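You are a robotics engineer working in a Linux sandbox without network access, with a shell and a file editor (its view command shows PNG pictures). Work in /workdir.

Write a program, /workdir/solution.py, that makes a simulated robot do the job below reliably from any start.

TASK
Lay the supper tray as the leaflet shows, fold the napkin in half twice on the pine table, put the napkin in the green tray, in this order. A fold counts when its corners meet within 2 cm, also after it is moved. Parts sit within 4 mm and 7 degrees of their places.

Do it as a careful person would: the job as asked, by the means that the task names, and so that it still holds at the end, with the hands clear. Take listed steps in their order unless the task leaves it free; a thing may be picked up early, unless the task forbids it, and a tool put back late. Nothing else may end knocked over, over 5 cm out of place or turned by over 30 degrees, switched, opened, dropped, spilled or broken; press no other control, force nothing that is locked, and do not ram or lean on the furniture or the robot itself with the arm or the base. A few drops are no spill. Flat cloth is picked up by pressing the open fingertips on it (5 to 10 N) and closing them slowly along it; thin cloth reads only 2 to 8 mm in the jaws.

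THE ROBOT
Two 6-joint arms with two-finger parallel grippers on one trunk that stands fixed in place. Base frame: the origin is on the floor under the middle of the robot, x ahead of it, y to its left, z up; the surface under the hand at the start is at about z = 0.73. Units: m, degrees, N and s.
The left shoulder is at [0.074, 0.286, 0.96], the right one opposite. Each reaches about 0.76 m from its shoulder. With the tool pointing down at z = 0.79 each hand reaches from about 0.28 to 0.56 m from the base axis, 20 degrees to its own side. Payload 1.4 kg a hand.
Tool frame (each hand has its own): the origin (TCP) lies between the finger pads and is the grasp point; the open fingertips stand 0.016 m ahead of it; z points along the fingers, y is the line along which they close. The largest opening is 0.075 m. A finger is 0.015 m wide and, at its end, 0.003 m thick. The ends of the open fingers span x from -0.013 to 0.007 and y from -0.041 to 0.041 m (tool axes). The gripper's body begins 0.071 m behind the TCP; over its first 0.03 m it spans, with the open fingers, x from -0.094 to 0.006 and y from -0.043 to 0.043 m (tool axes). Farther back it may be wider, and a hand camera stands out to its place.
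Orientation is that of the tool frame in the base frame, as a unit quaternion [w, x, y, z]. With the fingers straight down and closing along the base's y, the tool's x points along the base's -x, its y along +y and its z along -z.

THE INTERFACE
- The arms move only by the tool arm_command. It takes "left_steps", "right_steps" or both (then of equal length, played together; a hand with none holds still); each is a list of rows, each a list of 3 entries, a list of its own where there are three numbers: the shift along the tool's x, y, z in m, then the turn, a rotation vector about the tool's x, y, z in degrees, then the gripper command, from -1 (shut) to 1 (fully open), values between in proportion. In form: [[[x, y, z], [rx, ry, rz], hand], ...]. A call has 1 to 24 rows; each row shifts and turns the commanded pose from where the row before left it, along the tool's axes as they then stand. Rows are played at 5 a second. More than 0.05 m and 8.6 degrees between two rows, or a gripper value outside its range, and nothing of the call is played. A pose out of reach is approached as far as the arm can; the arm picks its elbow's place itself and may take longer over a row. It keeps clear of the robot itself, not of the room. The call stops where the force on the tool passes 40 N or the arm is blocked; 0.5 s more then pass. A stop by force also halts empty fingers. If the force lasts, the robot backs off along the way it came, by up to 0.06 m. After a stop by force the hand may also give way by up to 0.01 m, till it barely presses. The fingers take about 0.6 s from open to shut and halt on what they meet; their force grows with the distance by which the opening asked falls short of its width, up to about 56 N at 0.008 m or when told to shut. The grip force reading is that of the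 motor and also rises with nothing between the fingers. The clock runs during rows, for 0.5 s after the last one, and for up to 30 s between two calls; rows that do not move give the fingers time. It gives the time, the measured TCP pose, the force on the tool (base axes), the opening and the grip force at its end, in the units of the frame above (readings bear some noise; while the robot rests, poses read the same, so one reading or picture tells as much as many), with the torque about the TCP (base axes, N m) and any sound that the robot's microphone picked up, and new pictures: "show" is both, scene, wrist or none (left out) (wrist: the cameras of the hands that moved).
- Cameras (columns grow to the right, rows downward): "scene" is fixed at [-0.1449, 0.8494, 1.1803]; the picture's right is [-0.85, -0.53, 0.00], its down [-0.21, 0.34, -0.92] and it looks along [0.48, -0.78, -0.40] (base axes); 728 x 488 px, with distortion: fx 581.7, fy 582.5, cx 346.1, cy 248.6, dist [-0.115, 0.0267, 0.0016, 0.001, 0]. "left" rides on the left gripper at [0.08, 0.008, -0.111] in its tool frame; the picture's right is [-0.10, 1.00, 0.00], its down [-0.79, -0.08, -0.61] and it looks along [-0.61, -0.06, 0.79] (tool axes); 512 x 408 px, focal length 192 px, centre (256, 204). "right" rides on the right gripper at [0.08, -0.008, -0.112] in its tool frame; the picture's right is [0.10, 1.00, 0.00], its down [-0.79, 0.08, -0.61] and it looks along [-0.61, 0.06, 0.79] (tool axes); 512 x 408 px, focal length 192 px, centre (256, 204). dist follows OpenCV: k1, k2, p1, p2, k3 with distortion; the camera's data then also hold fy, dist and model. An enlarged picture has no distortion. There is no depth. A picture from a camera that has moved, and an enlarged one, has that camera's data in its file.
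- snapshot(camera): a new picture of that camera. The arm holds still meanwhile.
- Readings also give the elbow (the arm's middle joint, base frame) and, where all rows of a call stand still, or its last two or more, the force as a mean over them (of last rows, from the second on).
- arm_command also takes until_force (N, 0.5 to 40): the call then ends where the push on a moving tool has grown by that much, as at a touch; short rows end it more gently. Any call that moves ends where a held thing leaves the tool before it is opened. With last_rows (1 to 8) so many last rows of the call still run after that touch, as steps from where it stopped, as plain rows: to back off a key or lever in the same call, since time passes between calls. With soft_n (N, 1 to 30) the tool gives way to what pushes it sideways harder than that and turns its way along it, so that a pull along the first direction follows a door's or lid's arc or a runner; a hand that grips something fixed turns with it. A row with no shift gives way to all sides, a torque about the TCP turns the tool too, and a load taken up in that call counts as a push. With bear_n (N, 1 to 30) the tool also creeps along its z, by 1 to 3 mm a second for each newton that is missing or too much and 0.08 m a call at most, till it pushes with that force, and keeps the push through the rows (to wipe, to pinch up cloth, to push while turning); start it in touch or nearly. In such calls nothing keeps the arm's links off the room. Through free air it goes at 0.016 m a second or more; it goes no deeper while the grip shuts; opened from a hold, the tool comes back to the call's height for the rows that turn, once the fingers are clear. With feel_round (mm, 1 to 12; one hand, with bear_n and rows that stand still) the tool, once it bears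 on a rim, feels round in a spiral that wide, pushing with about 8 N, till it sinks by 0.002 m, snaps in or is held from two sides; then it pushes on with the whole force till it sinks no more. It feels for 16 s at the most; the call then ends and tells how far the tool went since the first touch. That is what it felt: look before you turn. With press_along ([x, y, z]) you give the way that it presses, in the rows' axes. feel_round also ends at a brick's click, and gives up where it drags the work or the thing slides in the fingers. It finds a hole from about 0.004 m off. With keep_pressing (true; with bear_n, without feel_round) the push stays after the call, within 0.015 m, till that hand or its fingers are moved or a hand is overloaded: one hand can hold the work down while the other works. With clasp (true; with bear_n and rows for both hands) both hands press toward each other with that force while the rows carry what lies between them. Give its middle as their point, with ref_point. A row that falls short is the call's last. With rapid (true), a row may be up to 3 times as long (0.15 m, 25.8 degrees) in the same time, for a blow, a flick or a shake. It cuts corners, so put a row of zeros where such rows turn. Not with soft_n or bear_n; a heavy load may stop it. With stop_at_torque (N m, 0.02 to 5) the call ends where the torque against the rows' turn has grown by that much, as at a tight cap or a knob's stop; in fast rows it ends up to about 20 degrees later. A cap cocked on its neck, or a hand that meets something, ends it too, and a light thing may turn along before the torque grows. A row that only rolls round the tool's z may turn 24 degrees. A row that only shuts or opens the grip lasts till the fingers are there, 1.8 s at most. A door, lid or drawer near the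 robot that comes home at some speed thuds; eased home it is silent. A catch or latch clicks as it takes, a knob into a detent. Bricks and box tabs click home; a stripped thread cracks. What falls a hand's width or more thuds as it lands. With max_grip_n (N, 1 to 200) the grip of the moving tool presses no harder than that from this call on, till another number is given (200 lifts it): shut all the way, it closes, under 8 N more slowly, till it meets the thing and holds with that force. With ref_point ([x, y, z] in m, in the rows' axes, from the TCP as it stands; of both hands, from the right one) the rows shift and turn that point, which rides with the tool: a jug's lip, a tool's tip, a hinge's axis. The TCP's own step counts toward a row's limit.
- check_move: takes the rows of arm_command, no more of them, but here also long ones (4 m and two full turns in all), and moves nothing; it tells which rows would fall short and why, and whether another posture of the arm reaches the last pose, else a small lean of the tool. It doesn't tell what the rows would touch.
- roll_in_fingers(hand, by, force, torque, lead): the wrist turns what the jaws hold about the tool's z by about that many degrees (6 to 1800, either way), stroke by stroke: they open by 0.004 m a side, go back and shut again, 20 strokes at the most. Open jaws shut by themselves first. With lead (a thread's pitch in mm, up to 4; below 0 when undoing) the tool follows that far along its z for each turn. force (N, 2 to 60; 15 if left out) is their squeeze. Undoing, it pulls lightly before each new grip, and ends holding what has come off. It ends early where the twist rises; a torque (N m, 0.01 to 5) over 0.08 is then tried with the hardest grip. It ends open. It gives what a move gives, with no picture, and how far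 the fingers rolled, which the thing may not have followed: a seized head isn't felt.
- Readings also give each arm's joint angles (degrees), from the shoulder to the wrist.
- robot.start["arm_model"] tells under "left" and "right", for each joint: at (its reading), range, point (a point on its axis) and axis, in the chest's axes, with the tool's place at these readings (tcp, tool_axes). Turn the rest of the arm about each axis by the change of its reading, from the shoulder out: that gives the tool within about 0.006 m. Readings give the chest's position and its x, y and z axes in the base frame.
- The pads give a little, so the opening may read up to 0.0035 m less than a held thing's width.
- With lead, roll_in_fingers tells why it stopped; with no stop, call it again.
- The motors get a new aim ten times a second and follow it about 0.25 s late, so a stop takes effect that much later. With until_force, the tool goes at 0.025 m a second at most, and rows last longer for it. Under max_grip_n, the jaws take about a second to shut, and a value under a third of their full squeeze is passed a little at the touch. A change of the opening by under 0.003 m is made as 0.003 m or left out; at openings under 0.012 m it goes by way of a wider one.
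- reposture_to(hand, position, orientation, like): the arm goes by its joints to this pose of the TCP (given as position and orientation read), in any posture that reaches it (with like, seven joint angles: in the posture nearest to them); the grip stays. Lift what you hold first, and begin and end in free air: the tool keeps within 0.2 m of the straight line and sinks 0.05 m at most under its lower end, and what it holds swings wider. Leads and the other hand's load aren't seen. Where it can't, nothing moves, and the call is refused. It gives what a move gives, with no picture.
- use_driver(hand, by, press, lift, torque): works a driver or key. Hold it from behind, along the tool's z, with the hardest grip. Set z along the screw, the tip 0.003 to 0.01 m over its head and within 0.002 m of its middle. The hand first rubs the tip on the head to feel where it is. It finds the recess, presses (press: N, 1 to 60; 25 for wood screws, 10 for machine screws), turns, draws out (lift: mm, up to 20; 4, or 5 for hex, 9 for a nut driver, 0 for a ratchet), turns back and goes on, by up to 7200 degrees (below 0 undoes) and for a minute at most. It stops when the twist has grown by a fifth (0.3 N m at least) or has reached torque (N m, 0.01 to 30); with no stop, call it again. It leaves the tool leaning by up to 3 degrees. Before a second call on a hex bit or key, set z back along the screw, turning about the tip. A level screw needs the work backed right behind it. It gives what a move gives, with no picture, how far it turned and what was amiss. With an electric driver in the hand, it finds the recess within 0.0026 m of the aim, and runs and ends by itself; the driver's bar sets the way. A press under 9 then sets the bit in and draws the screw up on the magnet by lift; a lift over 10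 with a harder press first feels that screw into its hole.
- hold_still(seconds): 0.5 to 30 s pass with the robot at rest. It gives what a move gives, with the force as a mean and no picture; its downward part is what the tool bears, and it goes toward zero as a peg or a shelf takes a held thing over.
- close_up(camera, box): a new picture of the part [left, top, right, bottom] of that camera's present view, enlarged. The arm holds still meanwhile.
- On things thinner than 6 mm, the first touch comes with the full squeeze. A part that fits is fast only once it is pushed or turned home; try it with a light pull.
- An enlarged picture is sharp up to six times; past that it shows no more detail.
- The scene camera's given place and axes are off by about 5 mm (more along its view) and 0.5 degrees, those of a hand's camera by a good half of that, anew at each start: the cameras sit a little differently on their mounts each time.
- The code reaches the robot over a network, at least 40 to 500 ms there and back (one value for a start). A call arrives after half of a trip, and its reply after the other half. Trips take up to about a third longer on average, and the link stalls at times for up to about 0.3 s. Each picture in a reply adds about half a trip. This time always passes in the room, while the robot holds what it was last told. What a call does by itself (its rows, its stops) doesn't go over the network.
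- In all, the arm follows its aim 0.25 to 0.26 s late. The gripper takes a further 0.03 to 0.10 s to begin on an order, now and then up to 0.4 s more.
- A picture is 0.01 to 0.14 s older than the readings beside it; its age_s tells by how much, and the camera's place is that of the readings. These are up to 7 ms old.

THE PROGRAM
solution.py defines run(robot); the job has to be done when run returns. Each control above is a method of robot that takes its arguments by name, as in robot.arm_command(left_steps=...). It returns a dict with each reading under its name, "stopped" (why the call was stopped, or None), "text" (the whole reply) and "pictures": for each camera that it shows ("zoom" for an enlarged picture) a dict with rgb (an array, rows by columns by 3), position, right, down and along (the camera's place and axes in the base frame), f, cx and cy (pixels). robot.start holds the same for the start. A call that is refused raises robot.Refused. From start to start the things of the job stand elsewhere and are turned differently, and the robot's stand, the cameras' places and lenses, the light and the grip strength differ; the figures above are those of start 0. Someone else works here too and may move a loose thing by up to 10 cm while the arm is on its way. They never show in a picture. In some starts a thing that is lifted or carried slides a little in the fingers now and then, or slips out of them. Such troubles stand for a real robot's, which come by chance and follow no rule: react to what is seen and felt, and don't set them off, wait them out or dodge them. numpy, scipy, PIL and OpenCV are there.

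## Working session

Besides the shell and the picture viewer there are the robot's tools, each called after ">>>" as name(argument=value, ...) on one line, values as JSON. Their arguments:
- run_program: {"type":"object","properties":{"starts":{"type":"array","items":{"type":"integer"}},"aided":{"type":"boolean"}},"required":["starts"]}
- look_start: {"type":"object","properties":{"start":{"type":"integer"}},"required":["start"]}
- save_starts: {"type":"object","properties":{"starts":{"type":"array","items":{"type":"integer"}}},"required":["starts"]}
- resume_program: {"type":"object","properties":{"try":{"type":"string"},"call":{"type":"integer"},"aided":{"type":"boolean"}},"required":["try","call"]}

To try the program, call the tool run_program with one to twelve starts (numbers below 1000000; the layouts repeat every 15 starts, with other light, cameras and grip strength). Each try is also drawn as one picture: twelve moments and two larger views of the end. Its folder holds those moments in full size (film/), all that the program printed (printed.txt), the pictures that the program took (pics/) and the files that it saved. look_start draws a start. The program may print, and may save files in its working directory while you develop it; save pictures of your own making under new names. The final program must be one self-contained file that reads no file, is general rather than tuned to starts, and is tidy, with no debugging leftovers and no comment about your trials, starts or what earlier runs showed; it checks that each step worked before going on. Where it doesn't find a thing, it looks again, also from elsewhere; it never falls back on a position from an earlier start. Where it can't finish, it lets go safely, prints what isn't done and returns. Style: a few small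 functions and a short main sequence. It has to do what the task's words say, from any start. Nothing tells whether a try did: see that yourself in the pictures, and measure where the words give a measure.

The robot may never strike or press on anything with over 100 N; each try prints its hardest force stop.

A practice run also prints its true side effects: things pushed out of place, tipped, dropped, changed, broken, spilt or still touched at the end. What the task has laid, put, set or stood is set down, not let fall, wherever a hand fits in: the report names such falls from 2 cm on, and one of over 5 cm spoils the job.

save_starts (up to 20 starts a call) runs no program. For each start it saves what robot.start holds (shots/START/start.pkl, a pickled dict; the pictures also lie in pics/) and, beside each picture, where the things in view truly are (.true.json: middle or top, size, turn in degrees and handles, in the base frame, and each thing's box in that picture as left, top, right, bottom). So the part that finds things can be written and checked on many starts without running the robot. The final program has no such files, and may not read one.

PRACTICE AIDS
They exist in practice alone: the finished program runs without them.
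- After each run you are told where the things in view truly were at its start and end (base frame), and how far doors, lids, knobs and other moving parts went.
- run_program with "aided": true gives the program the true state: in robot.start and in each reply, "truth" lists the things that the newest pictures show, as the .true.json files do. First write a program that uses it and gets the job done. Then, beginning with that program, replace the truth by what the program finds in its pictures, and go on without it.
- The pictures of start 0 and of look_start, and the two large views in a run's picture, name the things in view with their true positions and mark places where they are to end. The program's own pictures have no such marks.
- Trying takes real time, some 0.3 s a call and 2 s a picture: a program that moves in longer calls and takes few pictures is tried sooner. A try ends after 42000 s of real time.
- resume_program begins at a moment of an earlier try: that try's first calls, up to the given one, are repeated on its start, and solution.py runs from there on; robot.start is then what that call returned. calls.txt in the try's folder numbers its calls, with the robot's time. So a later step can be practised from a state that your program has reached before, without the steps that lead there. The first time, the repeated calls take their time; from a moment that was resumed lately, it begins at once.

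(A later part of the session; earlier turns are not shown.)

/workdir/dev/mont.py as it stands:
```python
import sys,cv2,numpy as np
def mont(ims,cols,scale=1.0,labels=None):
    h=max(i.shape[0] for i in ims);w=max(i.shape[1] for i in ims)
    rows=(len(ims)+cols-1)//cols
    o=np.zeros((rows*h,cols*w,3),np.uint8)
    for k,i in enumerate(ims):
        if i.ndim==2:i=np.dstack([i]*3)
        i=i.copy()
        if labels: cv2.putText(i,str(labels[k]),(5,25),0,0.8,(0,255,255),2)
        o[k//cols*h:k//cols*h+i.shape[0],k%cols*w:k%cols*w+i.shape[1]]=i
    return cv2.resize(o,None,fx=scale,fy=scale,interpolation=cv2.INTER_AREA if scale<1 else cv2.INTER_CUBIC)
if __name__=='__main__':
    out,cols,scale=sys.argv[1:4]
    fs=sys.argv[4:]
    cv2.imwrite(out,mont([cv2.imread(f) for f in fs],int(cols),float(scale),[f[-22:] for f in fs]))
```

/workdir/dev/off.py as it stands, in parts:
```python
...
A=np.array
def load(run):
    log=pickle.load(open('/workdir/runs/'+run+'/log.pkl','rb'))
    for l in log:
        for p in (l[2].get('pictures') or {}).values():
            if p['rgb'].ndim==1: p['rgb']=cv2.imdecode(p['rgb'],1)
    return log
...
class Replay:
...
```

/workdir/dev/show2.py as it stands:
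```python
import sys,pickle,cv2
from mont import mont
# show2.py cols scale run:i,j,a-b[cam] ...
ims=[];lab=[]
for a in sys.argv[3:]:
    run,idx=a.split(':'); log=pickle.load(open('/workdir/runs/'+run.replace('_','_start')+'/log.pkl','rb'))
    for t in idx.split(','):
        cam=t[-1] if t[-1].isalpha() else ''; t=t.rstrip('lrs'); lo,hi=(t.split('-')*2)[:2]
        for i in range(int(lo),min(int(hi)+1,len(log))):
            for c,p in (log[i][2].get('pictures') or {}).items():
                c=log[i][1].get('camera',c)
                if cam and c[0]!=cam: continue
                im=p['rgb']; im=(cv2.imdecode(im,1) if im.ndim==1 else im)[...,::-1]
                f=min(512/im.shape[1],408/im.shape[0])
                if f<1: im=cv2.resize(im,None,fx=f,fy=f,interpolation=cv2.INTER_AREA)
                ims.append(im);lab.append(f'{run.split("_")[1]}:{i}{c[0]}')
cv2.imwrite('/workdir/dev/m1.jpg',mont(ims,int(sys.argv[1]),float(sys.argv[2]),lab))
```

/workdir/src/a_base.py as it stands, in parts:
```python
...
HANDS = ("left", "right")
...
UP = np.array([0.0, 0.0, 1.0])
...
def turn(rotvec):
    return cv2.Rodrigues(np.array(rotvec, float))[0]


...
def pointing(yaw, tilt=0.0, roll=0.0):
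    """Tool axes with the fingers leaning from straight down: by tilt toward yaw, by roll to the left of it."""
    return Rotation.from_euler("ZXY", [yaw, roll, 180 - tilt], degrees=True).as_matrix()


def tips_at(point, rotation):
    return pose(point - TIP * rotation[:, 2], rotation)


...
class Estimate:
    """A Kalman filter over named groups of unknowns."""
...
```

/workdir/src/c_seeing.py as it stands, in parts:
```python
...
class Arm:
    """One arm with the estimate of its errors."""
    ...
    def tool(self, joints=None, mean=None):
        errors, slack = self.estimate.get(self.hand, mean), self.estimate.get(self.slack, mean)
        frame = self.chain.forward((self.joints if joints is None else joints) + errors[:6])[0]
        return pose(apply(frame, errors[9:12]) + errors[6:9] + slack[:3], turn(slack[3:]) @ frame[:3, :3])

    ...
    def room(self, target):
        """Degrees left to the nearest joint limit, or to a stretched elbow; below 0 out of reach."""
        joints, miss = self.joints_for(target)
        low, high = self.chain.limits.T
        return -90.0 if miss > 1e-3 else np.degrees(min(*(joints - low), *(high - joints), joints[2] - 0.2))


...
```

View /workdir/dev/m1.jpg

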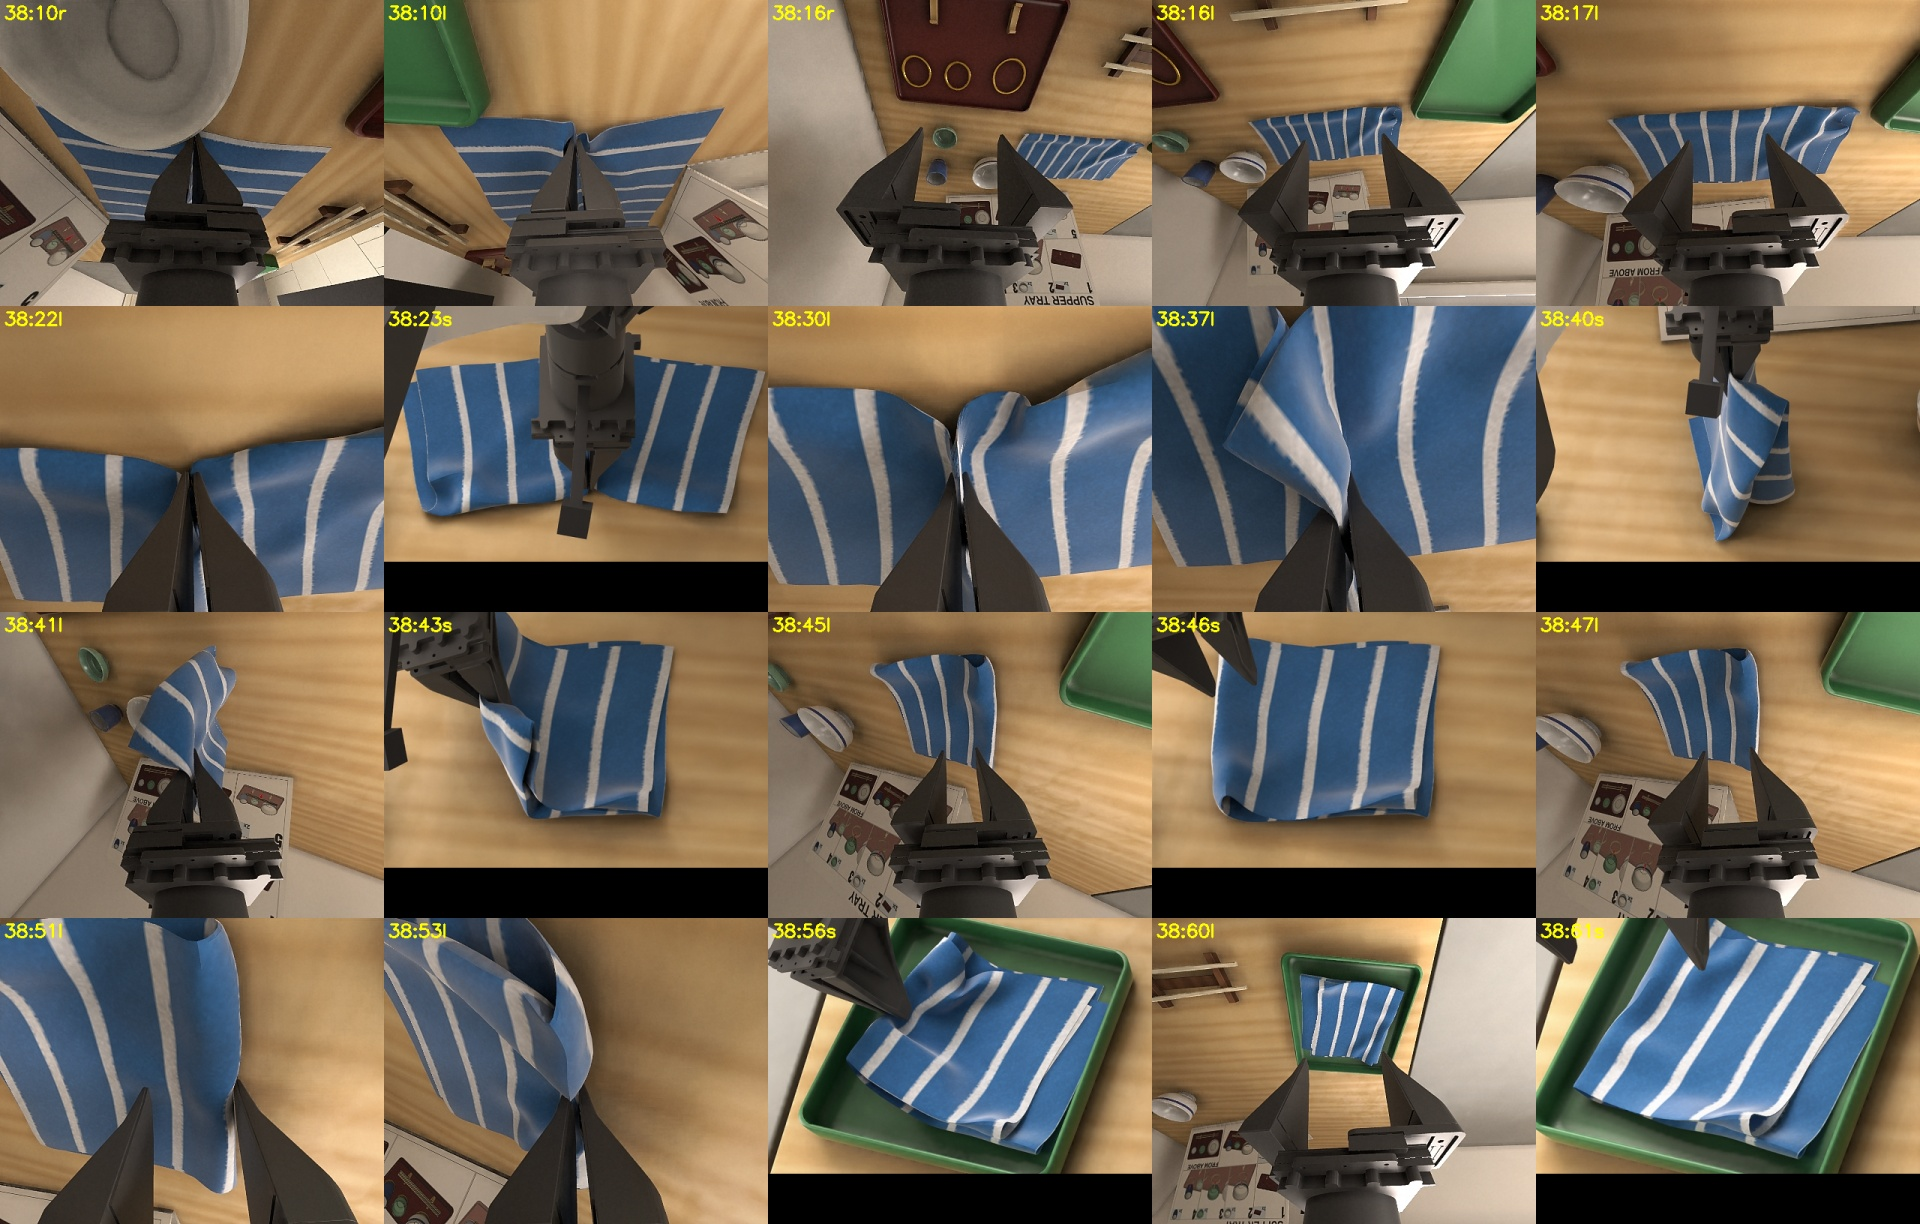

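```bash
cd /workdir/dev && python3 show2.py 6 0.62 016_37:10-70 016_53:10-70; grep -E "napkin|touch" ../runs/016_start37/out.txt
```

```text
  napkin  [[0.673, -0.132, 0.731], [0.672, 0.191, 0.731], [0.351, 0.195, 0.735], [0.35, -0.124, 0.731]] 0.742 1.0 d [323, 321, 323, 319, 459, 450]
touch [-0.2 -0.3  3. ] [ 0.6  0.1 -0. ]
touch [1.6 0.6 4.2] [ 0.2 -0.   0. ]
touch1 [10.1  0.2  1.6] [ 1.5 -2.   0.2]
touch1 [10.1  0.5  3.2] [-0.6 -1.8  0.1]
  napkin pinched [[0.665, -0.133, 0.731], [0.665, 0.19, 0.731], [0.38, 0.194, 0.732], [0.382, -0.127, 0.731]] 0.748 0.91 d [283, 285, 323, 321, 434, 425]
  napkin hang [[0.672, -0.133, 0.756], [0.651, 0.189, 0.753], [0.639, 0.195, 0.748], [0.632, -0.124, 0.751]] 0.905 0.18 d [41, 14, 323, 319, 330, 314]
  napkin FOLD1 [[0.606, -0.132, 0.732], [0.6, 0.191, 0.732], [0.595, 0.196, 0.732], [0.599, -0.124, 0.731]] 0.744 0.54 d [11, 7, 323, 320, 328, 315]
touch [ 1.1 -0.2  4.1] [ 0.  -0.1  0.4]
touch1 [ 5.1 -4.7  3.2] [-0.5 -0.8  0. ]
  napkin pinched [[0.587, -0.129, 0.731], [0.574, 0.19, 0.732], [0.569, 0.193, 0.732], [0.583, -0.12, 0.731]] 0.756 0.47 d [10, 6, 319, 313, 323, 310]
touch [ 0.3 -1.3  3.1] [-0.3 -0.2 -0.1]
touch1 [12.  -8.3  2.8] [-2.  -2.9 -0.3]
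  napkin hang [[0.603, -0.069, 0.767], [0.583, -0.016, 0.752], [0.572, -0.035, 0.731], [0.584, -0.047, 0.757]] 0.913 0.1 d [31, 30, 59, 31, 58, 31]
  napkin down [[0.617, -0.007, 0.731], [0.587, 0.003, 0.731], [0.565, -0.039, 0.731], [0.574, 0.0, 0.731]] 0.786 0.28 d [44, 47, 32, 40, 61, 13]
  napkin FOLD2 [[0.617, -0.006, 0.731], [0.587, 0.003, 0.731], [0.565, -0.039, 0.731], [0.574, 0.001, 0.731]] 0.771 0.29 d [44, 47, 31, 41, 62, 13]
  napkin mid [[0.574, 0.232, 0.736], [0.543, 0.212, 0.736], [0.526, 0.201, 0.76], [0.545, 0.225, 0.736]] 0.79 0.28 d [30, 31, 37, 39, 62, 13]
  napkin down [[0.575, 0.24, 0.736], [0.543, 0.219, 0.736], [0.528, 0.201, 0.744], [0.545, 0.232, 0.736]] 0.775 0.3 d [31, 25, 38, 36, 62, 13]
  napkin TRAY [[0.575, 0.242, 0.736], [0.543, 0.219, 0.736], [0.528, 0.201, 0.744], [0.546, 0.232, 0.736]] 0.757 0.31 d [31, 25, 39, 37, 63, 13]
```

View /workdir/dev/m1.jpg

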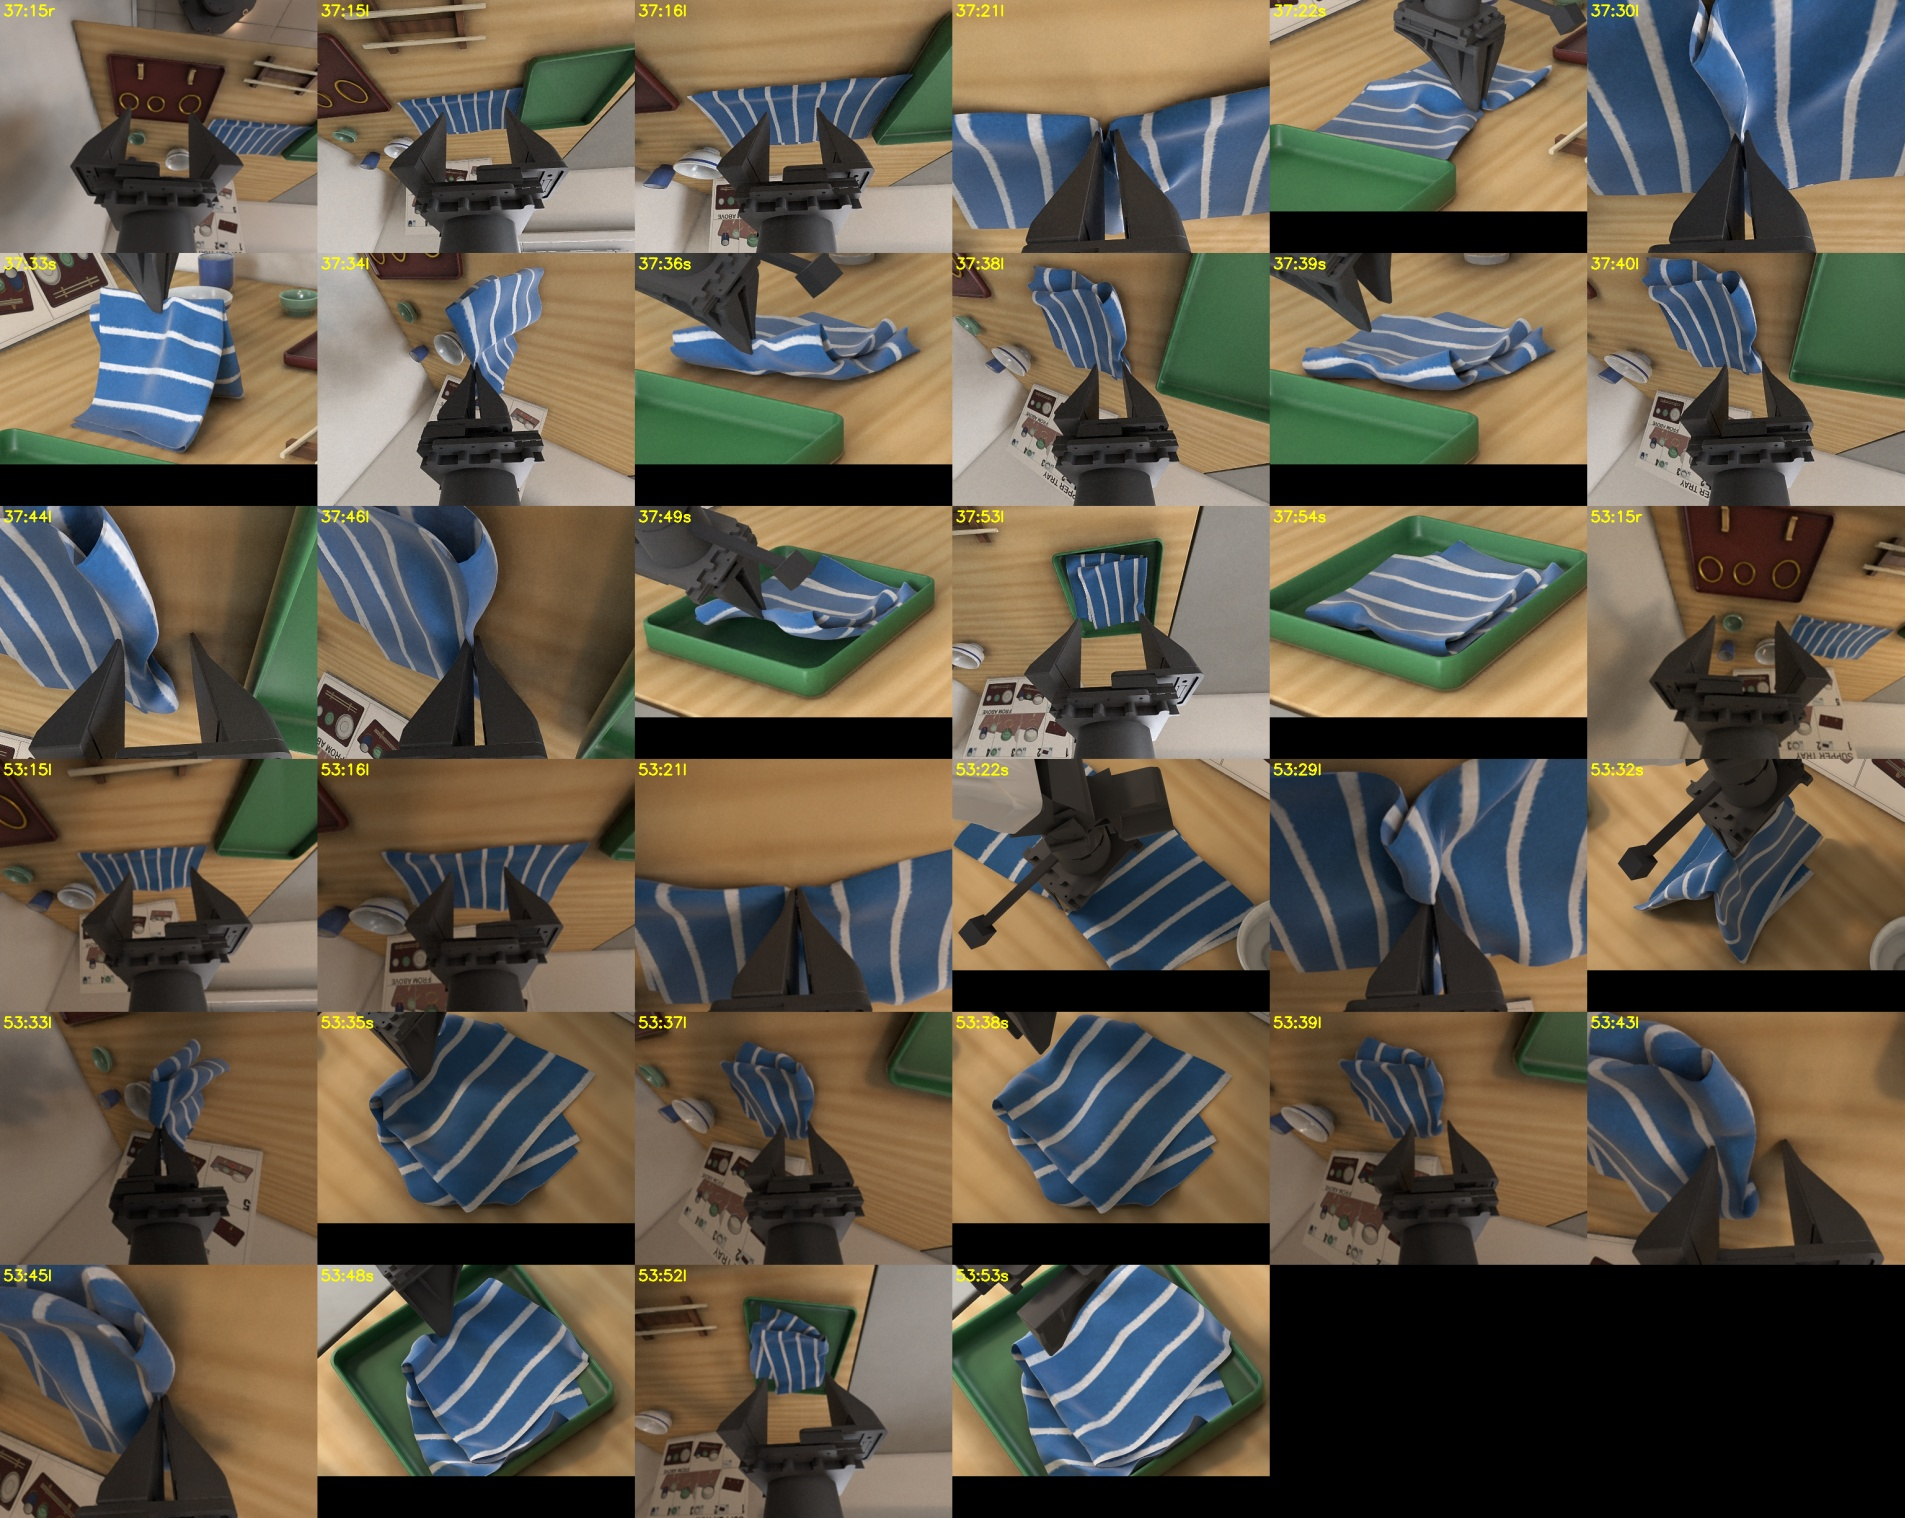

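```bash
cd /workdir; cat src/a_base.py src/d_moving.py; sed -n 1,75p src/c_seeing.py
```

```text
"""Lay the supper tray, fold the napkin twice and put it in the green tray.

The arms' readings are several degrees off, so each picture of a known thing
also refines a model of each arm's errors. All poses are 4 x 4 matrices in the
base frame, and are true poses unless they are called readings.
"""
import functools
import itertools
from collections import namedtuple

import cv2
import numpy as np
from scipy import ndimage, signal
from scipy.spatial.transform import Rotation

TABLE = 0.73
HANDS = ("left", "right")
WIDE = 0.075    # largest opening of the jaws
TIP = 0.016     # how far the fingertips stand ahead of the TCP
UP = np.array([0.0, 0.0, 1.0])


class Failed(Exception):
    """A step of the job could not be done."""


# ---------------------------------------------------------------- geometry

def unit(v):
    return v / np.maximum(np.linalg.norm(v, axis=-1, keepdims=True), 1e-12)


def turn(rotvec):
    return cv2.Rodrigues(np.array(rotvec, float))[0]


def turn_of(rotation):
    return Rotation.from_matrix(rotation).as_rotvec()


def pose(position=(0, 0, 0), rotation=np.eye(3)):
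    result = np.eye(4)
    result[:3, :3], result[:3, 3] = rotation, position
    return result


def flat_pose(x, y, z=TABLE, yaw=0.0):
    return pose((x, y, z), turn(UP * np.radians(yaw)))


def yaw_of(direction):
    return np.degrees(np.arctan2(direction[1], direction[0]))


def level(frame):
    return flat_pose(*frame[:3, 3], yaw_of(frame[:3, 0]))


def lean_of(frame):
    return np.degrees(np.arccos(np.clip(frame[2, 2], -1, 1)))


def apply(frame, points):
    return np.asarray(points) @ frame[:3, :3].T + frame[:3, 3]


def shifted(frame, by):
    return pose(frame[:3, 3] + by, frame[:3, :3])


def difference(a, b):
    """The shift and the turn, in base axes, that lead from pose a to pose b."""
    return np.r_[b[:3, 3] - a[:3, 3], turn_of(b[:3, :3] @ a[:3, :3].T)]


def advanced(frame, by):
    return pose(frame[:3, 3] + by[:3], turn(by[3:]) @ frame[:3, :3])


def pointing(yaw, tilt=0.0, roll=0.0):
    """Tool axes with the fingers leaning from straight down: by tilt toward yaw, by roll to the left of it."""
    return Rotation.from_euler("ZXY", [yaw, roll, 180 - tilt], degrees=True).as_matrix()


def tips_at(point, rotation):
    return pose(point - TIP * rotation[:, 2], rotation)


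def circle(radius, count=48):
    angles = np.linspace(0, 2 * np.pi, count, endpoint=False)
    return radius * np.c_[np.cos(angles), np.sin(angles), np.zeros(count)]


class Chain:
    """Kinematics of one arm; joint angles are in radians."""

    def __init__(self, model, chest):
        self.used = [j for j, axis in enumerate(model["axis"]) if any(axis)]
        self.axes = unit(np.array(model["axis"])[self.used])
        self.points = np.array(model["point"])[self.used] + chest
        self.home = np.radians(model["at"])[self.used]
        self.limits = np.radians(model["range"])[self.used]
        self.tool = pose(model["tcp"] + chest, turn(turn_of(np.transpose(model["tool_axes"]))))

    def forward(self, joints):
        """The tool's pose and its Jacobian."""
        frame, axes, points = np.eye(4), [], []
        for axis, point, angle in zip(self.axes, self.points, joints - self.home):
            axes.append(frame[:3, :3] @ axis)
            points.append(apply(frame, point))
            rotation = turn(axis * angle)
            frame = frame @ pose(point - rotation @ point, rotation)
        frame = frame @ self.tool
        return frame, np.c_[np.cross(axes, frame[:3, 3] - points), axes].T

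    def inverse(self, target, joints):
        """Joint angles that come nearest to the target, and the distance left over."""
        for _ in range(25):
            frame, jacobian = self.forward(joints)
            error = difference(frame, target)
            if np.abs(error).max() < 2e-5:
                break
            step = jacobian.T @ np.linalg.solve(jacobian @ jacobian.T + 1e-5 * np.eye(6), error)
            joints = joints + step * min(1.0, 0.5 / np.abs(step).max())
            joints[2] = max(joints[2], 0.02)
        return joints, np.linalg.norm(error)


class Estimate:
    """A Kalman filter over named groups of unknowns."""

    def __init__(self):
        self.mean, self.cov, self.slots = np.zeros(0), np.zeros((0, 0)), {}

    def reset(self, name, mean, sigma):
        if name not in self.slots:
            self.slots[name] = len(self.mean) + np.arange(len(sigma))
            self.mean = np.pad(self.mean, (0, len(sigma)))
            self.cov = np.pad(self.cov, (0, len(sigma)))
        self.fade(name, 0.0, sigma)
        self.mean[self.slots[name]] = mean

    def fade(self, name, kept, sigma):
        """Keep only a share of a group, and add new uncertainty to it."""
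        slot = self.slots[name]
        self.mean[slot] *= kept
        self.cov[slot] *= kept
        self.cov[:, slot] *= kept
        self.cov[slot, slot] += np.square(sigma)

    def get(self, name, mean=None):
        return (self.mean if mean is None else mean)[self.slots[name]]

    def put(self, name, frame, sigma):
        self.reset(name, np.r_[frame[:3, 3], turn_of(frame[:3, :3])], sigma)

    def where(self, name, mean=None):
        values = self.get(name, mean)
        return pose(values[:3], turn(values[3:]))

    def solve(self, residuals, names, mean, outlier):
        """A robust Gauss-Newton step from mean; the result is not yet taken over."""
        errors = residuals(mean)
        jacobian = np.zeros((len(errors), len(mean)))
        for i in np.concatenate([self.slots[name] for name in names]):
            nudged = mean.copy()
            nudged[i] += 1e-6
            jacobian[:, i] = (residuals(nudged) - errors) / 1e-6
        prior, step = np.linalg.inv(self.cov), np.zeros(len(mean))
        for scale in outlier * np.array([4, 2, 1, 1, 1]):
            weighted = jacobian.T / (1 + ((errors + jacobian @ step) / scale) ** 2) ** 2
            cov = np.linalg.inv(prior + weighted @ jacobian)
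            step = cov @ (prior @ (self.mean - mean) - weighted @ errors)
        return mean + step, (cov + cov.T) / 2

    def update(self, residuals, names, outlier):
        self.mean, self.cov = self.solve(residuals, names, self.mean, outlier)


# ---------------------------------------------------------------- moving

PLAY = np.radians(0.45)    # how far a joint at rest may lag behind its command


def row(begin, end, opening):
    step = np.linalg.inv(begin) @ end
    return [step[:3, 3].tolist(), np.degrees(turn_of(step[:3, :3])).tolist(),
            float(np.clip(2 * opening / WIDE - 1, -1, 1))]


def allowed(arm, path, opening):
    """Whether the arm can pass through these poses, with a little to spare toward the robot's body."""
    if min(map(arm.room, path)) < 1:
        return False
    readings = [arm.aim] + [arm.reading_for(shifted(target, (-0.005, 0, 0))) for target in path]
    steps = [row(a, b, opening) for a, b in zip(readings, readings[1:])]
    return "fall short" not in arm.robot.check_move(**{arm.hand + "_steps": steps})["text"]


def play(rows, **options):
    """Send each arm's rows of (reading, opening); the reply to the last call."""
    for first in range(0, max(map(len, rows.values())), 24):
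        steps = {}
        for arm, own in rows.items():
            for reading, arm.asked in own[first:first + 24]:
                steps.setdefault(arm.hand + "_steps", []).append(row(arm.aim, reading, arm.asked))
                arm.aim = reading
        reply = arm.robot.arm_command(**steps, **options)
        reply["stopped"] = reply["stopped"] or next((key for key in reply if "out of reach" in key), None)
        for arm in rows:
            arm.read(reply)
            jacobian = arm.chain.forward(arm.joints)[1]
            lag = np.clip(np.linalg.pinv(jacobian) @ difference(arm.reading, arm.aim), -PLAY, PLAY)
            arm.aim = arm.reading if reply["stopped"] else advanced(arm.reading, jacobian @ lag)
        if reply["stopped"]:
            break
    return reply


def move(paths, step=0.03, opening=None, **options):
    """Lead each arm through its poses, the arms in step with each other; the opening is for the last leg."""
    rows, stations = {arm: [(arm.aim, None)] for arm in paths}, list(zip(*paths.values()))
    for targets in stations:
        if min(arm.room(target) for arm, target in zip(paths, targets)) < 0:
            raise Failed("a pose is out of reach")
        legs = {arm: (rows[arm][-1][0], difference(rows[arm][-1][0], arm.reading_for(target)))
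                for arm, target in zip(paths, targets)}
        count = 1 + int(max(max(np.linalg.norm(way[:3]) / step, np.linalg.norm(way[3:]) / 0.14)
                            for _, way in legs.values()))
        for arm, (begin, way) in legs.items():
            jaws = opening if opening is not None and targets is stations[-1] else arm.asked
            rows[arm] += [(advanced(begin, way * (i + 1) / count), jaws) for i in range(count)]
    reply = play({arm: own[1:] for arm, own in rows.items()}, **options)
    if reply["stopped"] and "until_force" not in options:
        raise Failed(f"a move was stopped: {reply['stopped']}")
    return reply


def grip(arms, opening, count=1, **options):
    return play({arm: [(arm.aim, value) for value in np.linspace(arm.asked, opening, count + 1)[1:]]
                 for arm in arms}, **options)


def steer(targets):
    """A short move, reckoned from where the hands have got to, which makes up for the joints' friction."""
    errors = {arm: difference(arm.tool(), target) for arm, target in targets.items()}
    count = 1 + int(max(np.linalg.norm(error * [1, 1, 1, 0.1, 0.1, 0.1]) for error in errors.values()) / 0.007)
    reply = play({arm: [(advanced(arm.aim, error * (i + 1) / count), arm.asked) for i in range(count)]
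                  for arm, error in errors.items()})
    TRACE("steer", *[np.round(difference(t, a.tool())[:3] * 1e3, 1) for a, t in targets.items()])  # DEV
    if reply["stopped"]:
        raise Failed(f"a move was stopped: {reply['stopped']}")


def glance(arm, around=None):
    """A new picture from this hand: all of its view, or enlarged to just hold the points."""
    if around is None:
        return View(arm, arm.robot.snapshot(camera=arm.hand)["pictures"][arm.hand])
    lens = arm.robot.start["pictures"][arm.hand]
    size = np.array(lens["rgb"].shape[1::-1])
    local = apply(np.linalg.inv(arm.tool() @ arm.camera_in_tool()), around)
    pixels = lens["f"] * local[:, :2] / np.maximum(local[:, 2:], 1e-3) + [lens["cx"], lens["cy"]]
    low = np.clip(pixels.min(axis=0), 0, size - 64)
    box = np.r_[low, np.clip(pixels.max(axis=0), low + 64, size)]
    return View(arm, arm.robot.close_up(camera=arm.hand, box=[int(v) for v in box])["pictures"]["zoom"])


# ---------------------------------------------------------------- seeing

class Arm:
    """One arm with the estimate of its errors."""

    # Joint offsets, shift of the base, shift of the tool, shift and turn of the camera.
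    SIGMA = np.r_[np.radians([0.5, 1, 1, 4, 3, 4]), [0.02] * 3, [0.006] * 3, [0.003] * 3, [0.005] * 3]
    # What those leave unexplained; it changes as the joints move.
    SLACK = np.array([0.0012] * 3 + [0.004] * 3)

    def __init__(self, robot, hand, estimate):
        start = robot.start
        self.robot, self.hand, self.estimate, self.slack = robot, hand, estimate, hand + " slack"
        self.chain = Chain(start["arm_model"][hand], np.array(start["chest position"]))
        self.joints = self.chain.home
        estimate.reset(hand, 0.0, self.SIGMA)
        estimate.reset(self.slack, 0.0, self.SLACK)
        self.read(start)
        self.aim, self.asked = self.reading, self.opening
        self.mount = np.linalg.inv(self.reading) @ camera_reading(start["pictures"][hand])
        self.anchor()

    def anchor(self):
        """Take in that the fingertips lie within some millimetres of their reading."""
        def residuals(mean):
            return (self.tool(mean=mean) - self.reading)[:3, 3] / 0.007
        self.estimate.update(residuals, [self.hand], 9)

    def read(self, reply):
        w, x, y, z = reply[self.hand + "_orientation"]
        self.opening = reply[self.hand + "_opening"]
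        self.force = np.array(reply.get(self.hand + "_mean force", reply[self.hand + "_force"]))
        self.follow(pose(reply[self.hand + "_position"], Rotation.from_quat([x, y, z, w]).as_matrix()))

    def follow(self, reading):
        joints = self.chain.inverse(reading, self.joints)[0]
        kept = np.exp(-np.linalg.norm(joints - self.joints))
        self.estimate.fade(self.slack, kept, self.SLACK * np.sqrt(1 - kept ** 2))
        self.reading, self.joints = reading, joints

    def tool(self, joints=None, mean=None):
        errors, slack = self.estimate.get(self.hand, mean), self.estimate.get(self.slack, mean)
        frame = self.chain.forward((self.joints if joints is None else joints) + errors[:6])[0]
        return pose(apply(frame, errors[9:12]) + errors[6:9] + slack[:3], turn(slack[3:]) @ frame[:3, :3])

    def camera_in_tool(self, mean=None):
        errors = self.estimate.get(self.hand, mean)
        return pose(self.mount[:3, 3] + errors[12:15], turn(errors[15:]) @ self.mount[:3, :3])

    def joints_for(self, target):
        """The joint readings at which the tool truly has this pose, and the distance left over."""
        errors, slack = self.estimate.get(self.hand), self.estimate.get(self.slack)
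        rotation = turn(-slack[3:]) @ target[:3, :3]
        position = target[:3, 3] - slack[:3] - errors[6:9] - rotation @ errors[9:12]
        joints, miss = self.chain.inverse(pose(position, rotation), self.chain.home)
        return joints - errors[:6], miss

    def reading_for(self, target):
        joints = self.joints_for(target)[0]
        return self.chain.forward(joints)[0] @ np.linalg.inv(self.tool(joints)) @ target

    def room(self, target):
        """Degrees left to the nearest joint limit, or to a stretched elbow; below 0 out of reach."""
        joints, miss = self.joints_for(target)
        low, high = self.chain.limits.T
        return -90.0 if miss > 1e-3 else np.degrees(min(*(joints - low), *(high - joints), joints[2] - 0.2))


def camera_reading(picture):
    axes = np.c_[picture["right"], picture["down"], picture["along"]]
    return pose(picture["position"], turn(turn_of(axes)))


class View:
    """A picture from a hand's camera. It is to be used before that hand moves on."""
```

```bash
cd /workdir && cat dev/head.py dev/off.py dev/build.py; cat src/e_survey.py | head -30
```

```text
# ================================================================ dev harness
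import sys, pickle, time, traceback, base64, zlib
np.set_printoptions(linewidth=200, suppress=True, precision=4)
A = np.array
class Rec:
    def __init__(s, robot):
        s.r = robot; s.start = robot.start; s.Refused = robot.Refused; s.log = [('start', {}, robot.start, None)]; s.last = dict(robot.start); s.arms = []; s.T = {}; s.note(robot.start); s.extra = {}
    def note(s, r):
        st = [t for t in r.get('truth') or [] if t['name'] == 'long chopstick']
        if st: s.T['sticks'] = st
        for t in r.get('truth') or []: s.T[t['name']] = t
    def state(s):
        if not s.arms: return None
        e = s.arms[0].estimate
        return pickle.dumps((e.__dict__, [{k: v for k, v in a.__dict__.items() if k not in ('robot', 'estimate', 'chain')} for a in s.arms], s.extra))
    def __getattr__(s, n):
        def f(**k):
            st = s.state()
            r = getattr(s.r, n)(**k); s.last.update(r); s.note(r)
            q = dict(r); q['pictures'] = {c: {**p, 'rgb': cv2.imencode('.png', p['rgb'])[1].ravel()} for c, p in (r.get('pictures') or {}).items()}
            s.log.append((n, k, q, st))
            o = {a: b for a, b in k.items() if not a.endswith('_steps')}
            if 't' in r and n != 'snapshot':
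                print('#%d t=%.1f' % (len(s.log) - 1, r['t']), o or '', r.get('stopped') or '', *['%s%d %s F%s o=%.1f g=%.0f' % (h[0], len(k[h + '_steps']), np.round(r[h + '_position'], 3), r[h + '_force'], r[h + '_opening'] * 1e3, r[h + '_grip_force']) for h in HANDS if h + '_steps' in k])
            elif n == 'check_move': 'fall short' in r['text'] and print('#%d' % (len(s.log) - 1), r['text'][:110])
            else: print('#%d' % (len(s.log) - 1), n, o)
            return r
        return f
REC = [None]
def TRACE(kind, *a):
    if kind == 'fit':
        view, name, mean, points, pixels, found, matched, res = a
        d = difference(view.arm.tool(), view.arm.tool(mean=mean)); e = view.arm.estimate
        print('   fit', view.arm.hand[0], name, len(found), int(found.sum()), int(matched), round(float(np.median(abs(res))), 2), 'arm', np.round(d[:3] * 1e3, 1), np.round(np.degrees(d[3:]), 1), 'at', np.round(e.get(name, mean)[:3], 4), np.round(np.degrees(e.get(name, mean)[3:]), 1))
    elif kind == 'arms': REC[0].arms = a[0]
    elif kind == 'picture': a[0].robot.snapshot(camera=a[0].hand); TRACE('error', *a)
    elif kind == 'error':
        arm, n = a; e = arm.estimate; T = REC[0].T
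        if 'supper tray' not in T: return
        tr = T['supper tray']; W = np.linalg.inv(flat_pose(*tr['centre'][:2], TABLE, tr['yaw'] + 90)); L = np.linalg.inv(e.where('tray')) @ e.where(n)
        h = VESSELS[n].height / 2 if n in VESSELS else 0; c = apply(L, [0, 0, h])
        t = T[n] if n in VESSELS else min(T['sticks'], key=lambda t: np.linalg.norm(apply(W, t['centre']) - c))
        print('   ERR', n, 'est-true', np.round((c - apply(W, t['centre'])) * 1e3, 1), 'true-place', np.round((apply(W, t['centre']) - PLACES[n] - UP * h) * 1e3, 1), 'tilt', round(lean_of(L), 1), t.get('tilt'), 'yaw', round(yaw_of(L[:3, 0]), 1), t.get('yaw'))
    elif kind == 'scene': scene_zoom(*a)
    elif kind == 'truth':
        for n in a:
            t = REC[0].T.get(n)
            for t in (t if isinstance(t, list) else [t] if t else []): print('   TRUTH', n, {k: v for k, v in t.items() if k not in ('name', 'box', 'size', 'corners')})
    else: print('  ', kind, *a)
def scene_zoom(p, w):
    r = REC[0]; c = r.start['pictures']['scene']; d = A(p) - c['position']
    x, y = d @ c['right'] / (d @ c['along']), d @ c['down'] / (d @ c['along']); s = 1 + c['dist'][0] * (x * x + y * y)
    u = A([c['f'] * x * s + c['cx'], c['f'] * y * s + c['cy']]); h = w * c['f'] / np.linalg.norm(d); H, W = c['rgb'].shape[:2]
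    try: r.close_up(camera='scene', box=[int(max(0, u[0] - h)), int(max(0, u[1] - h * .67)), int(min(W, u[0] + h)), int(min(H, u[1] + h * .67))])
    except r.Refused as e: print(e)
def restore(rec, blob):
    start, state = pickle.loads(zlib.decompress(base64.b64decode(blob))); now = rec.start; rec.start = start
    e, arms_state, rec.extra = pickle.loads(state); est = Estimate(); arms = [Arm(rec, h, est) for h in HANDS]; est.__dict__.update(e)
    for a, d in zip(arms, arms_state): a.__dict__.update(d)
    rec.arms = arms
    return arms
_run = globals().get('run')
def run(robot):
    sys.stdout = open('out.txt', 'w', buffering=1)
    rec = REC[0] = Rec(robot); t0 = time.time(); c0 = time.process_time()
    try: (globals().get('main') or _run)(rec)
    except Exception: traceback.print_exc(file=sys.stdout)
    finally: pickle.dump(rec.log, open('log.pkl', 'wb')); print('wall', time.time() - t0, 'cpu', time.process_time() - c0)
"""offline helpers: exec the sources, draw fits"""
import glob,pickle,sys,time,json
from mont import mont
SHOWN=[];VERB=[True]
def TRACE(kind,*a):
    if kind=='fit':
        view,name,mean,points,pixels,found,matched,res=a
        TRACE.last=(name,len(found),int(found.sum()),int(matched),round(float(np.median(abs(res))),2))
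        if VERB[0]: print('   fit',*TRACE.last)
        if not hasattr(view,'im'): view.im=cv2.resize(np.uint8(view.rgb[...,::-1]),None,fx=2,fy=2,interpolation=cv2.INTER_CUBIC); SHOWN.append(view.im)
        u=view.pixels(apply(view.arm.estimate.where(name,mean),points),view.camera(mean))
        for p,q,f in zip(u,pixels,found):
            cv2.circle(view.im,tuple(np.int32(p*2+1).tolist()),2 if view.f<250 else 5,(255,255,0) if f else (255,0,255),-1)
            if f: cv2.circle(view.im,tuple(np.int32(q*2+1).tolist()),1,(0,0,255),-1)
    elif VERB[0]: print('  ',kind,*a)
for f in sorted(glob.glob('/workdir/src/*.py')): exec(compile(open(f).read(),f,'exec'))
np.set_printoptions(linewidth=200,suppress=True,precision=4)
A=np.array
def load(run):
    log=pickle.load(open('/workdir/runs/'+run+'/log.pkl','rb'))
    for l in log:
        for p in (l[2].get('pictures') or {}).values():
            if p['rgb'].ndim==1: p['rgb']=cv2.imdecode(p['rgb'],1)
    return log
def arm_str(a):
    e=a.estimate.get(a.hand); return ' '.join(str(np.round(v,1)) for v in(np.degrees(e[:6]),e[6:9]*1e3,e[9:12]*1e3,e[12:15]*1e3,np.degrees(e[15:])))
class Replay:
    class Refused(Exception): pass
    def __init__(s,log): s.log=log; s.i=0; s.start=log[0][2]
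    def __getattr__(s,n):
        def f(**k):
            s.i+=1; assert s.log[s.i][0]==n,(s.i,n,s.log[s.i][0]); return s.log[s.i][2]
        return f
def at_call(log,i):
    """arms in the state before call i, then having read its reply"""
    e,st,extra=pickle.loads(log[i][3]); est=Estimate(); r=Replay(log); r.i=i; arms={h:Arm(r,h,est) for h in HANDS}; est.__dict__.update(e)
    for a,d in zip(arms.values(),st):
        a.__dict__.update(d)
        if a.hand+'_position' in log[i][2]: a.read(log[i][2])
    return arms
def view_at(log,i,h=None):
    arms=at_call(log,i); h=log[i][1].get('camera',h); P=log[i][2]['pictures']
    return View(arms[h],P.get('zoom') or P[h])
def truth_at(log,i):
    T={}
    for l in log[:i+1]:
        st=[t for t in l[2].get('truth') or [] if t['name']=='long chopstick']
        if st: T['sticks']=st
        for t in l[2].get('truth') or []: T[t['name']]=t
    return T
"""build.py [exp.py] [RUN CALL] | final  -> solution.py ; RUN CALL embeds the state after that call as BLOB"""
import sys,glob,pickle,zlib,base64,numpy as np
src=''.join(open(f).read() for f in sorted(glob.glob('/workdir/src/*.py')))
a=sys.argv[1:]
if a==['final']: out=''.join(l for l in src.splitlines(True) if not l.rstrip().endswith('# DEV')).rstrip()+'\n'
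else:
    out=src+open('/workdir/dev/head.py').read()
    if len(a)>1:
        log=pickle.load(open(f'/workdir/runs/{a[1]}/log.pkl','rb')); st=log[int(a[2])+1][3]
        s=dict(pickle.load(open(f'/workdir/runs/{a[3]}/log.pkl','rb'))[0][2] if len(a)>3 else log[0][2])
        s['pictures']={c:{**p,'rgb':np.zeros_like(p['rgb'])} for c,p in s['pictures'].items()}
        out+='\nBLOB=%r\n'%base64.b64encode(zlib.compress(pickle.dumps((s,st)))).decode()
    if a: out+=open('/workdir/dev/'+a[0]).read()
compile(out,'solution.py','exec'); open('/workdir/solution.py','w').write(out); print(len(out.splitlines()),'lines')
# ---------------------------------------------------------------- looking round

# Poses (x, y, z, yaw, tilt, roll) of the left and the right hand, well above all that stands on the table.
LOOKOUTS = [
    ((0.33, 0.28, 0.93, 0, -5, 0), (0.30, -0.28, 0.93, 0, -5, 0)),
    ((0.38, 0.28, 0.90, 70, 5, 0), (0.36, -0.20, 0.88, -75, 10, 0)),
    ((0.35, -0.08, 0.90, -5, -5, -20), (0.45, -0.32, 0.93, 0, 0, 0)),
    ((0.40, 0.28, 0.88, -75, 15, 0), (0.38, -0.30, 0.88, 70, 15, 0)),
]
TRAYS = {"tray": ("red", TRAY_HALF, 0.008), "green tray": ("green", (GREEN_HALF, GREEN_HALF), 0.02)}


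def lookout(x, y, z, *angles):
    return pose((x, y, z), pointing(*angles))


def find_tray(view, name, known):
    """Search the whole view for one of the trays; if its place is known, this tells the arm's errors."""
    estimate, (colour, half, height) = view.arm.estimate, TRAYS[name]
    masks = from_above(view, TABLE + height)
    score, x, y, yaw = best_match(masks[colour], ~masks[colour], masks["seen"], [rectangle(*half)], range(-40, 45, 8))
    TRACE("find", name, np.round([score, x, y, yaw], 3))  # DEV
    if score < 0.5:
        return False
    if not known:
        estimate.put(name, flat_pose(x, y, TABLE, yaw), [0.05, 0.05, 1e-4, 1e-4, 1e-4, 0.2])
    middle = view.pixels((x, y, TABLE))
    mean, _ = estimate.solve(lambda m: (view.pixels(estimate.get(name, m)[:3], view.camera(m)) - middle) / 4,
                             [view.arm.hand, name], estimate.mean, 99)
    return fit(view, name, 0.014 if known else 0.025, mean=mean)
```

```bash
cd /workdir/dev && cat > t21.py <<'E'
from off import *
log=load('016_start38'); r=Replay(log); est=Estimate(); L,R=[Arm(r,h,est) for h in HANDS]
print(np.degrees(L.chain.limits).round()); print(L.chain.points, L.chain.tool[:3,3])
X,Y=np.eye(3)[:2]
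def lean(R,d,a): return turn(np.cross(d,UP)*np.radians(a))@R
for z in(.73,.895):
  print('z',z,'left arm, yaw 0: tilt range with room>10')
  for y in(-.1,0,.1):
    print(y,[ (x,(lambda t:(t[0],t[-1]) if t else None)([t for t in range(-40,80,5) if L.room(tips_at(A([x,y,z]),pointing(0,t)))>10])) for x in(.28,.34,.42,.57,.62,.67,.72)])
E
python3 t21.py; sed -n '/gripper/,$p' ../src/b_models.py | head -50
```

```text
[[-148.  173.]
 [ -88.  118.]
 [   2.  175.]
 [ -88.   88.]
 [   2.  178.]
 [-118.  118.]]
[[0.0599 0.2999 0.919 ]
 [0.0767 0.2891 0.9599]
 [0.1472 0.2442 1.2103]
 [0.3588 0.1092 1.185 ]
 [0.3927 0.0876 1.1114]
 [0.3595 0.1085 1.0757]] [0.3161 0.1072 0.9445]
z 0.73 left arm, yaw 0: tilt range with room>10
-0.1 [(0.28, (-15, 75)), (0.34, (-5, 75)), (0.42, (15, 75)), (0.57, (45, 75)), (0.62, (60, 75)), (0.67, None), (0.72, None)]
0 [(0.28, (-30, 75)), (0.34, (-20, 75)), (0.42, (-5, 75)), (0.57, (25, 75)), (0.62, (40, 75)), (0.67, (50, 75)), (0.72, (70, 75))]
0.1 [(0.28, (-40, 75)), (0.34, (-30, 65)), (0.42, (-15, 65)), (0.57, (15, 75)), (0.62, (25, 75)), (0.67, (40, 75)), (0.72, (50, 75))]
z 0.895 left arm, yaw 0: tilt range with room>10
-0.1 [(0.28, (5, 75)), (0.34, (15, 75)), (0.42, (25, 75)), (0.57, (55, 75)), (0.62, (65, 75)), (0.67, (75, 75)), (0.72, None)]
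0 [(0.28, (-10, 75)), (0.34, (0, 75)), (0.42, (10, 75)), (0.57, (35, 75)), (0.62, (45, 75)), (0.67, (55, 75)), (0.72, (70, 75))]
0.1 [(0.28, (-15, 75)), (0.34, (-10, 75)), (0.42, (0, 75)), (0.57, (25, 75)), (0.62, (35, 75)), (0.67, (45, 75)), (0.72, (55, 75))]
# Convex pieces of the gripper in the tool's frame; a finger's y counts from its inner face.
FINGER = [
    [(0.006, 0, TIP), (0.006, 0.003, TIP), (-0.009, 0, TIP), (-0.009, 0.003, TIP),
     (0.006, 0, -0.056), (0.006, 0.022, -0.056), (-0.05, 0, -0.056), (-0.05, 0.022, -0.056)],
    [(-0.009, 0, TIP), (-0.094, 0, -0.05), (-0.094, 0.008, -0.056), (0, 0, -0.056), (0, 0.02, -0.056)],
]
PALM = list(itertools.product((-0.09, 0.006), (-0.05, 0.05), (-0.056, -0.1)))
WRIST = [list(itertools.product((0.0, 0.1), (-0.025, 0.025), (-0.1, -0.135))),
         list(itertools.product((-0.09, 0.0), (-0.045, 0.045), (-0.1, -0.2)))]
FINGER_END = np.array([(0.005, 0.0077, -0.012), (0.006, 0.0027, 0.015), (0.006, 0.0002, TIP),
                       (-0.008, 0.0002, TIP), (-0.02, 0.0002, 0.004)])


def gripper_pieces(opening):
    return [(np.array(piece) + [0, opening / 2, 0]) * [1, side, 1]
            for piece in FINGER for side in (1, -1)] + [np.array(PALM)]
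```

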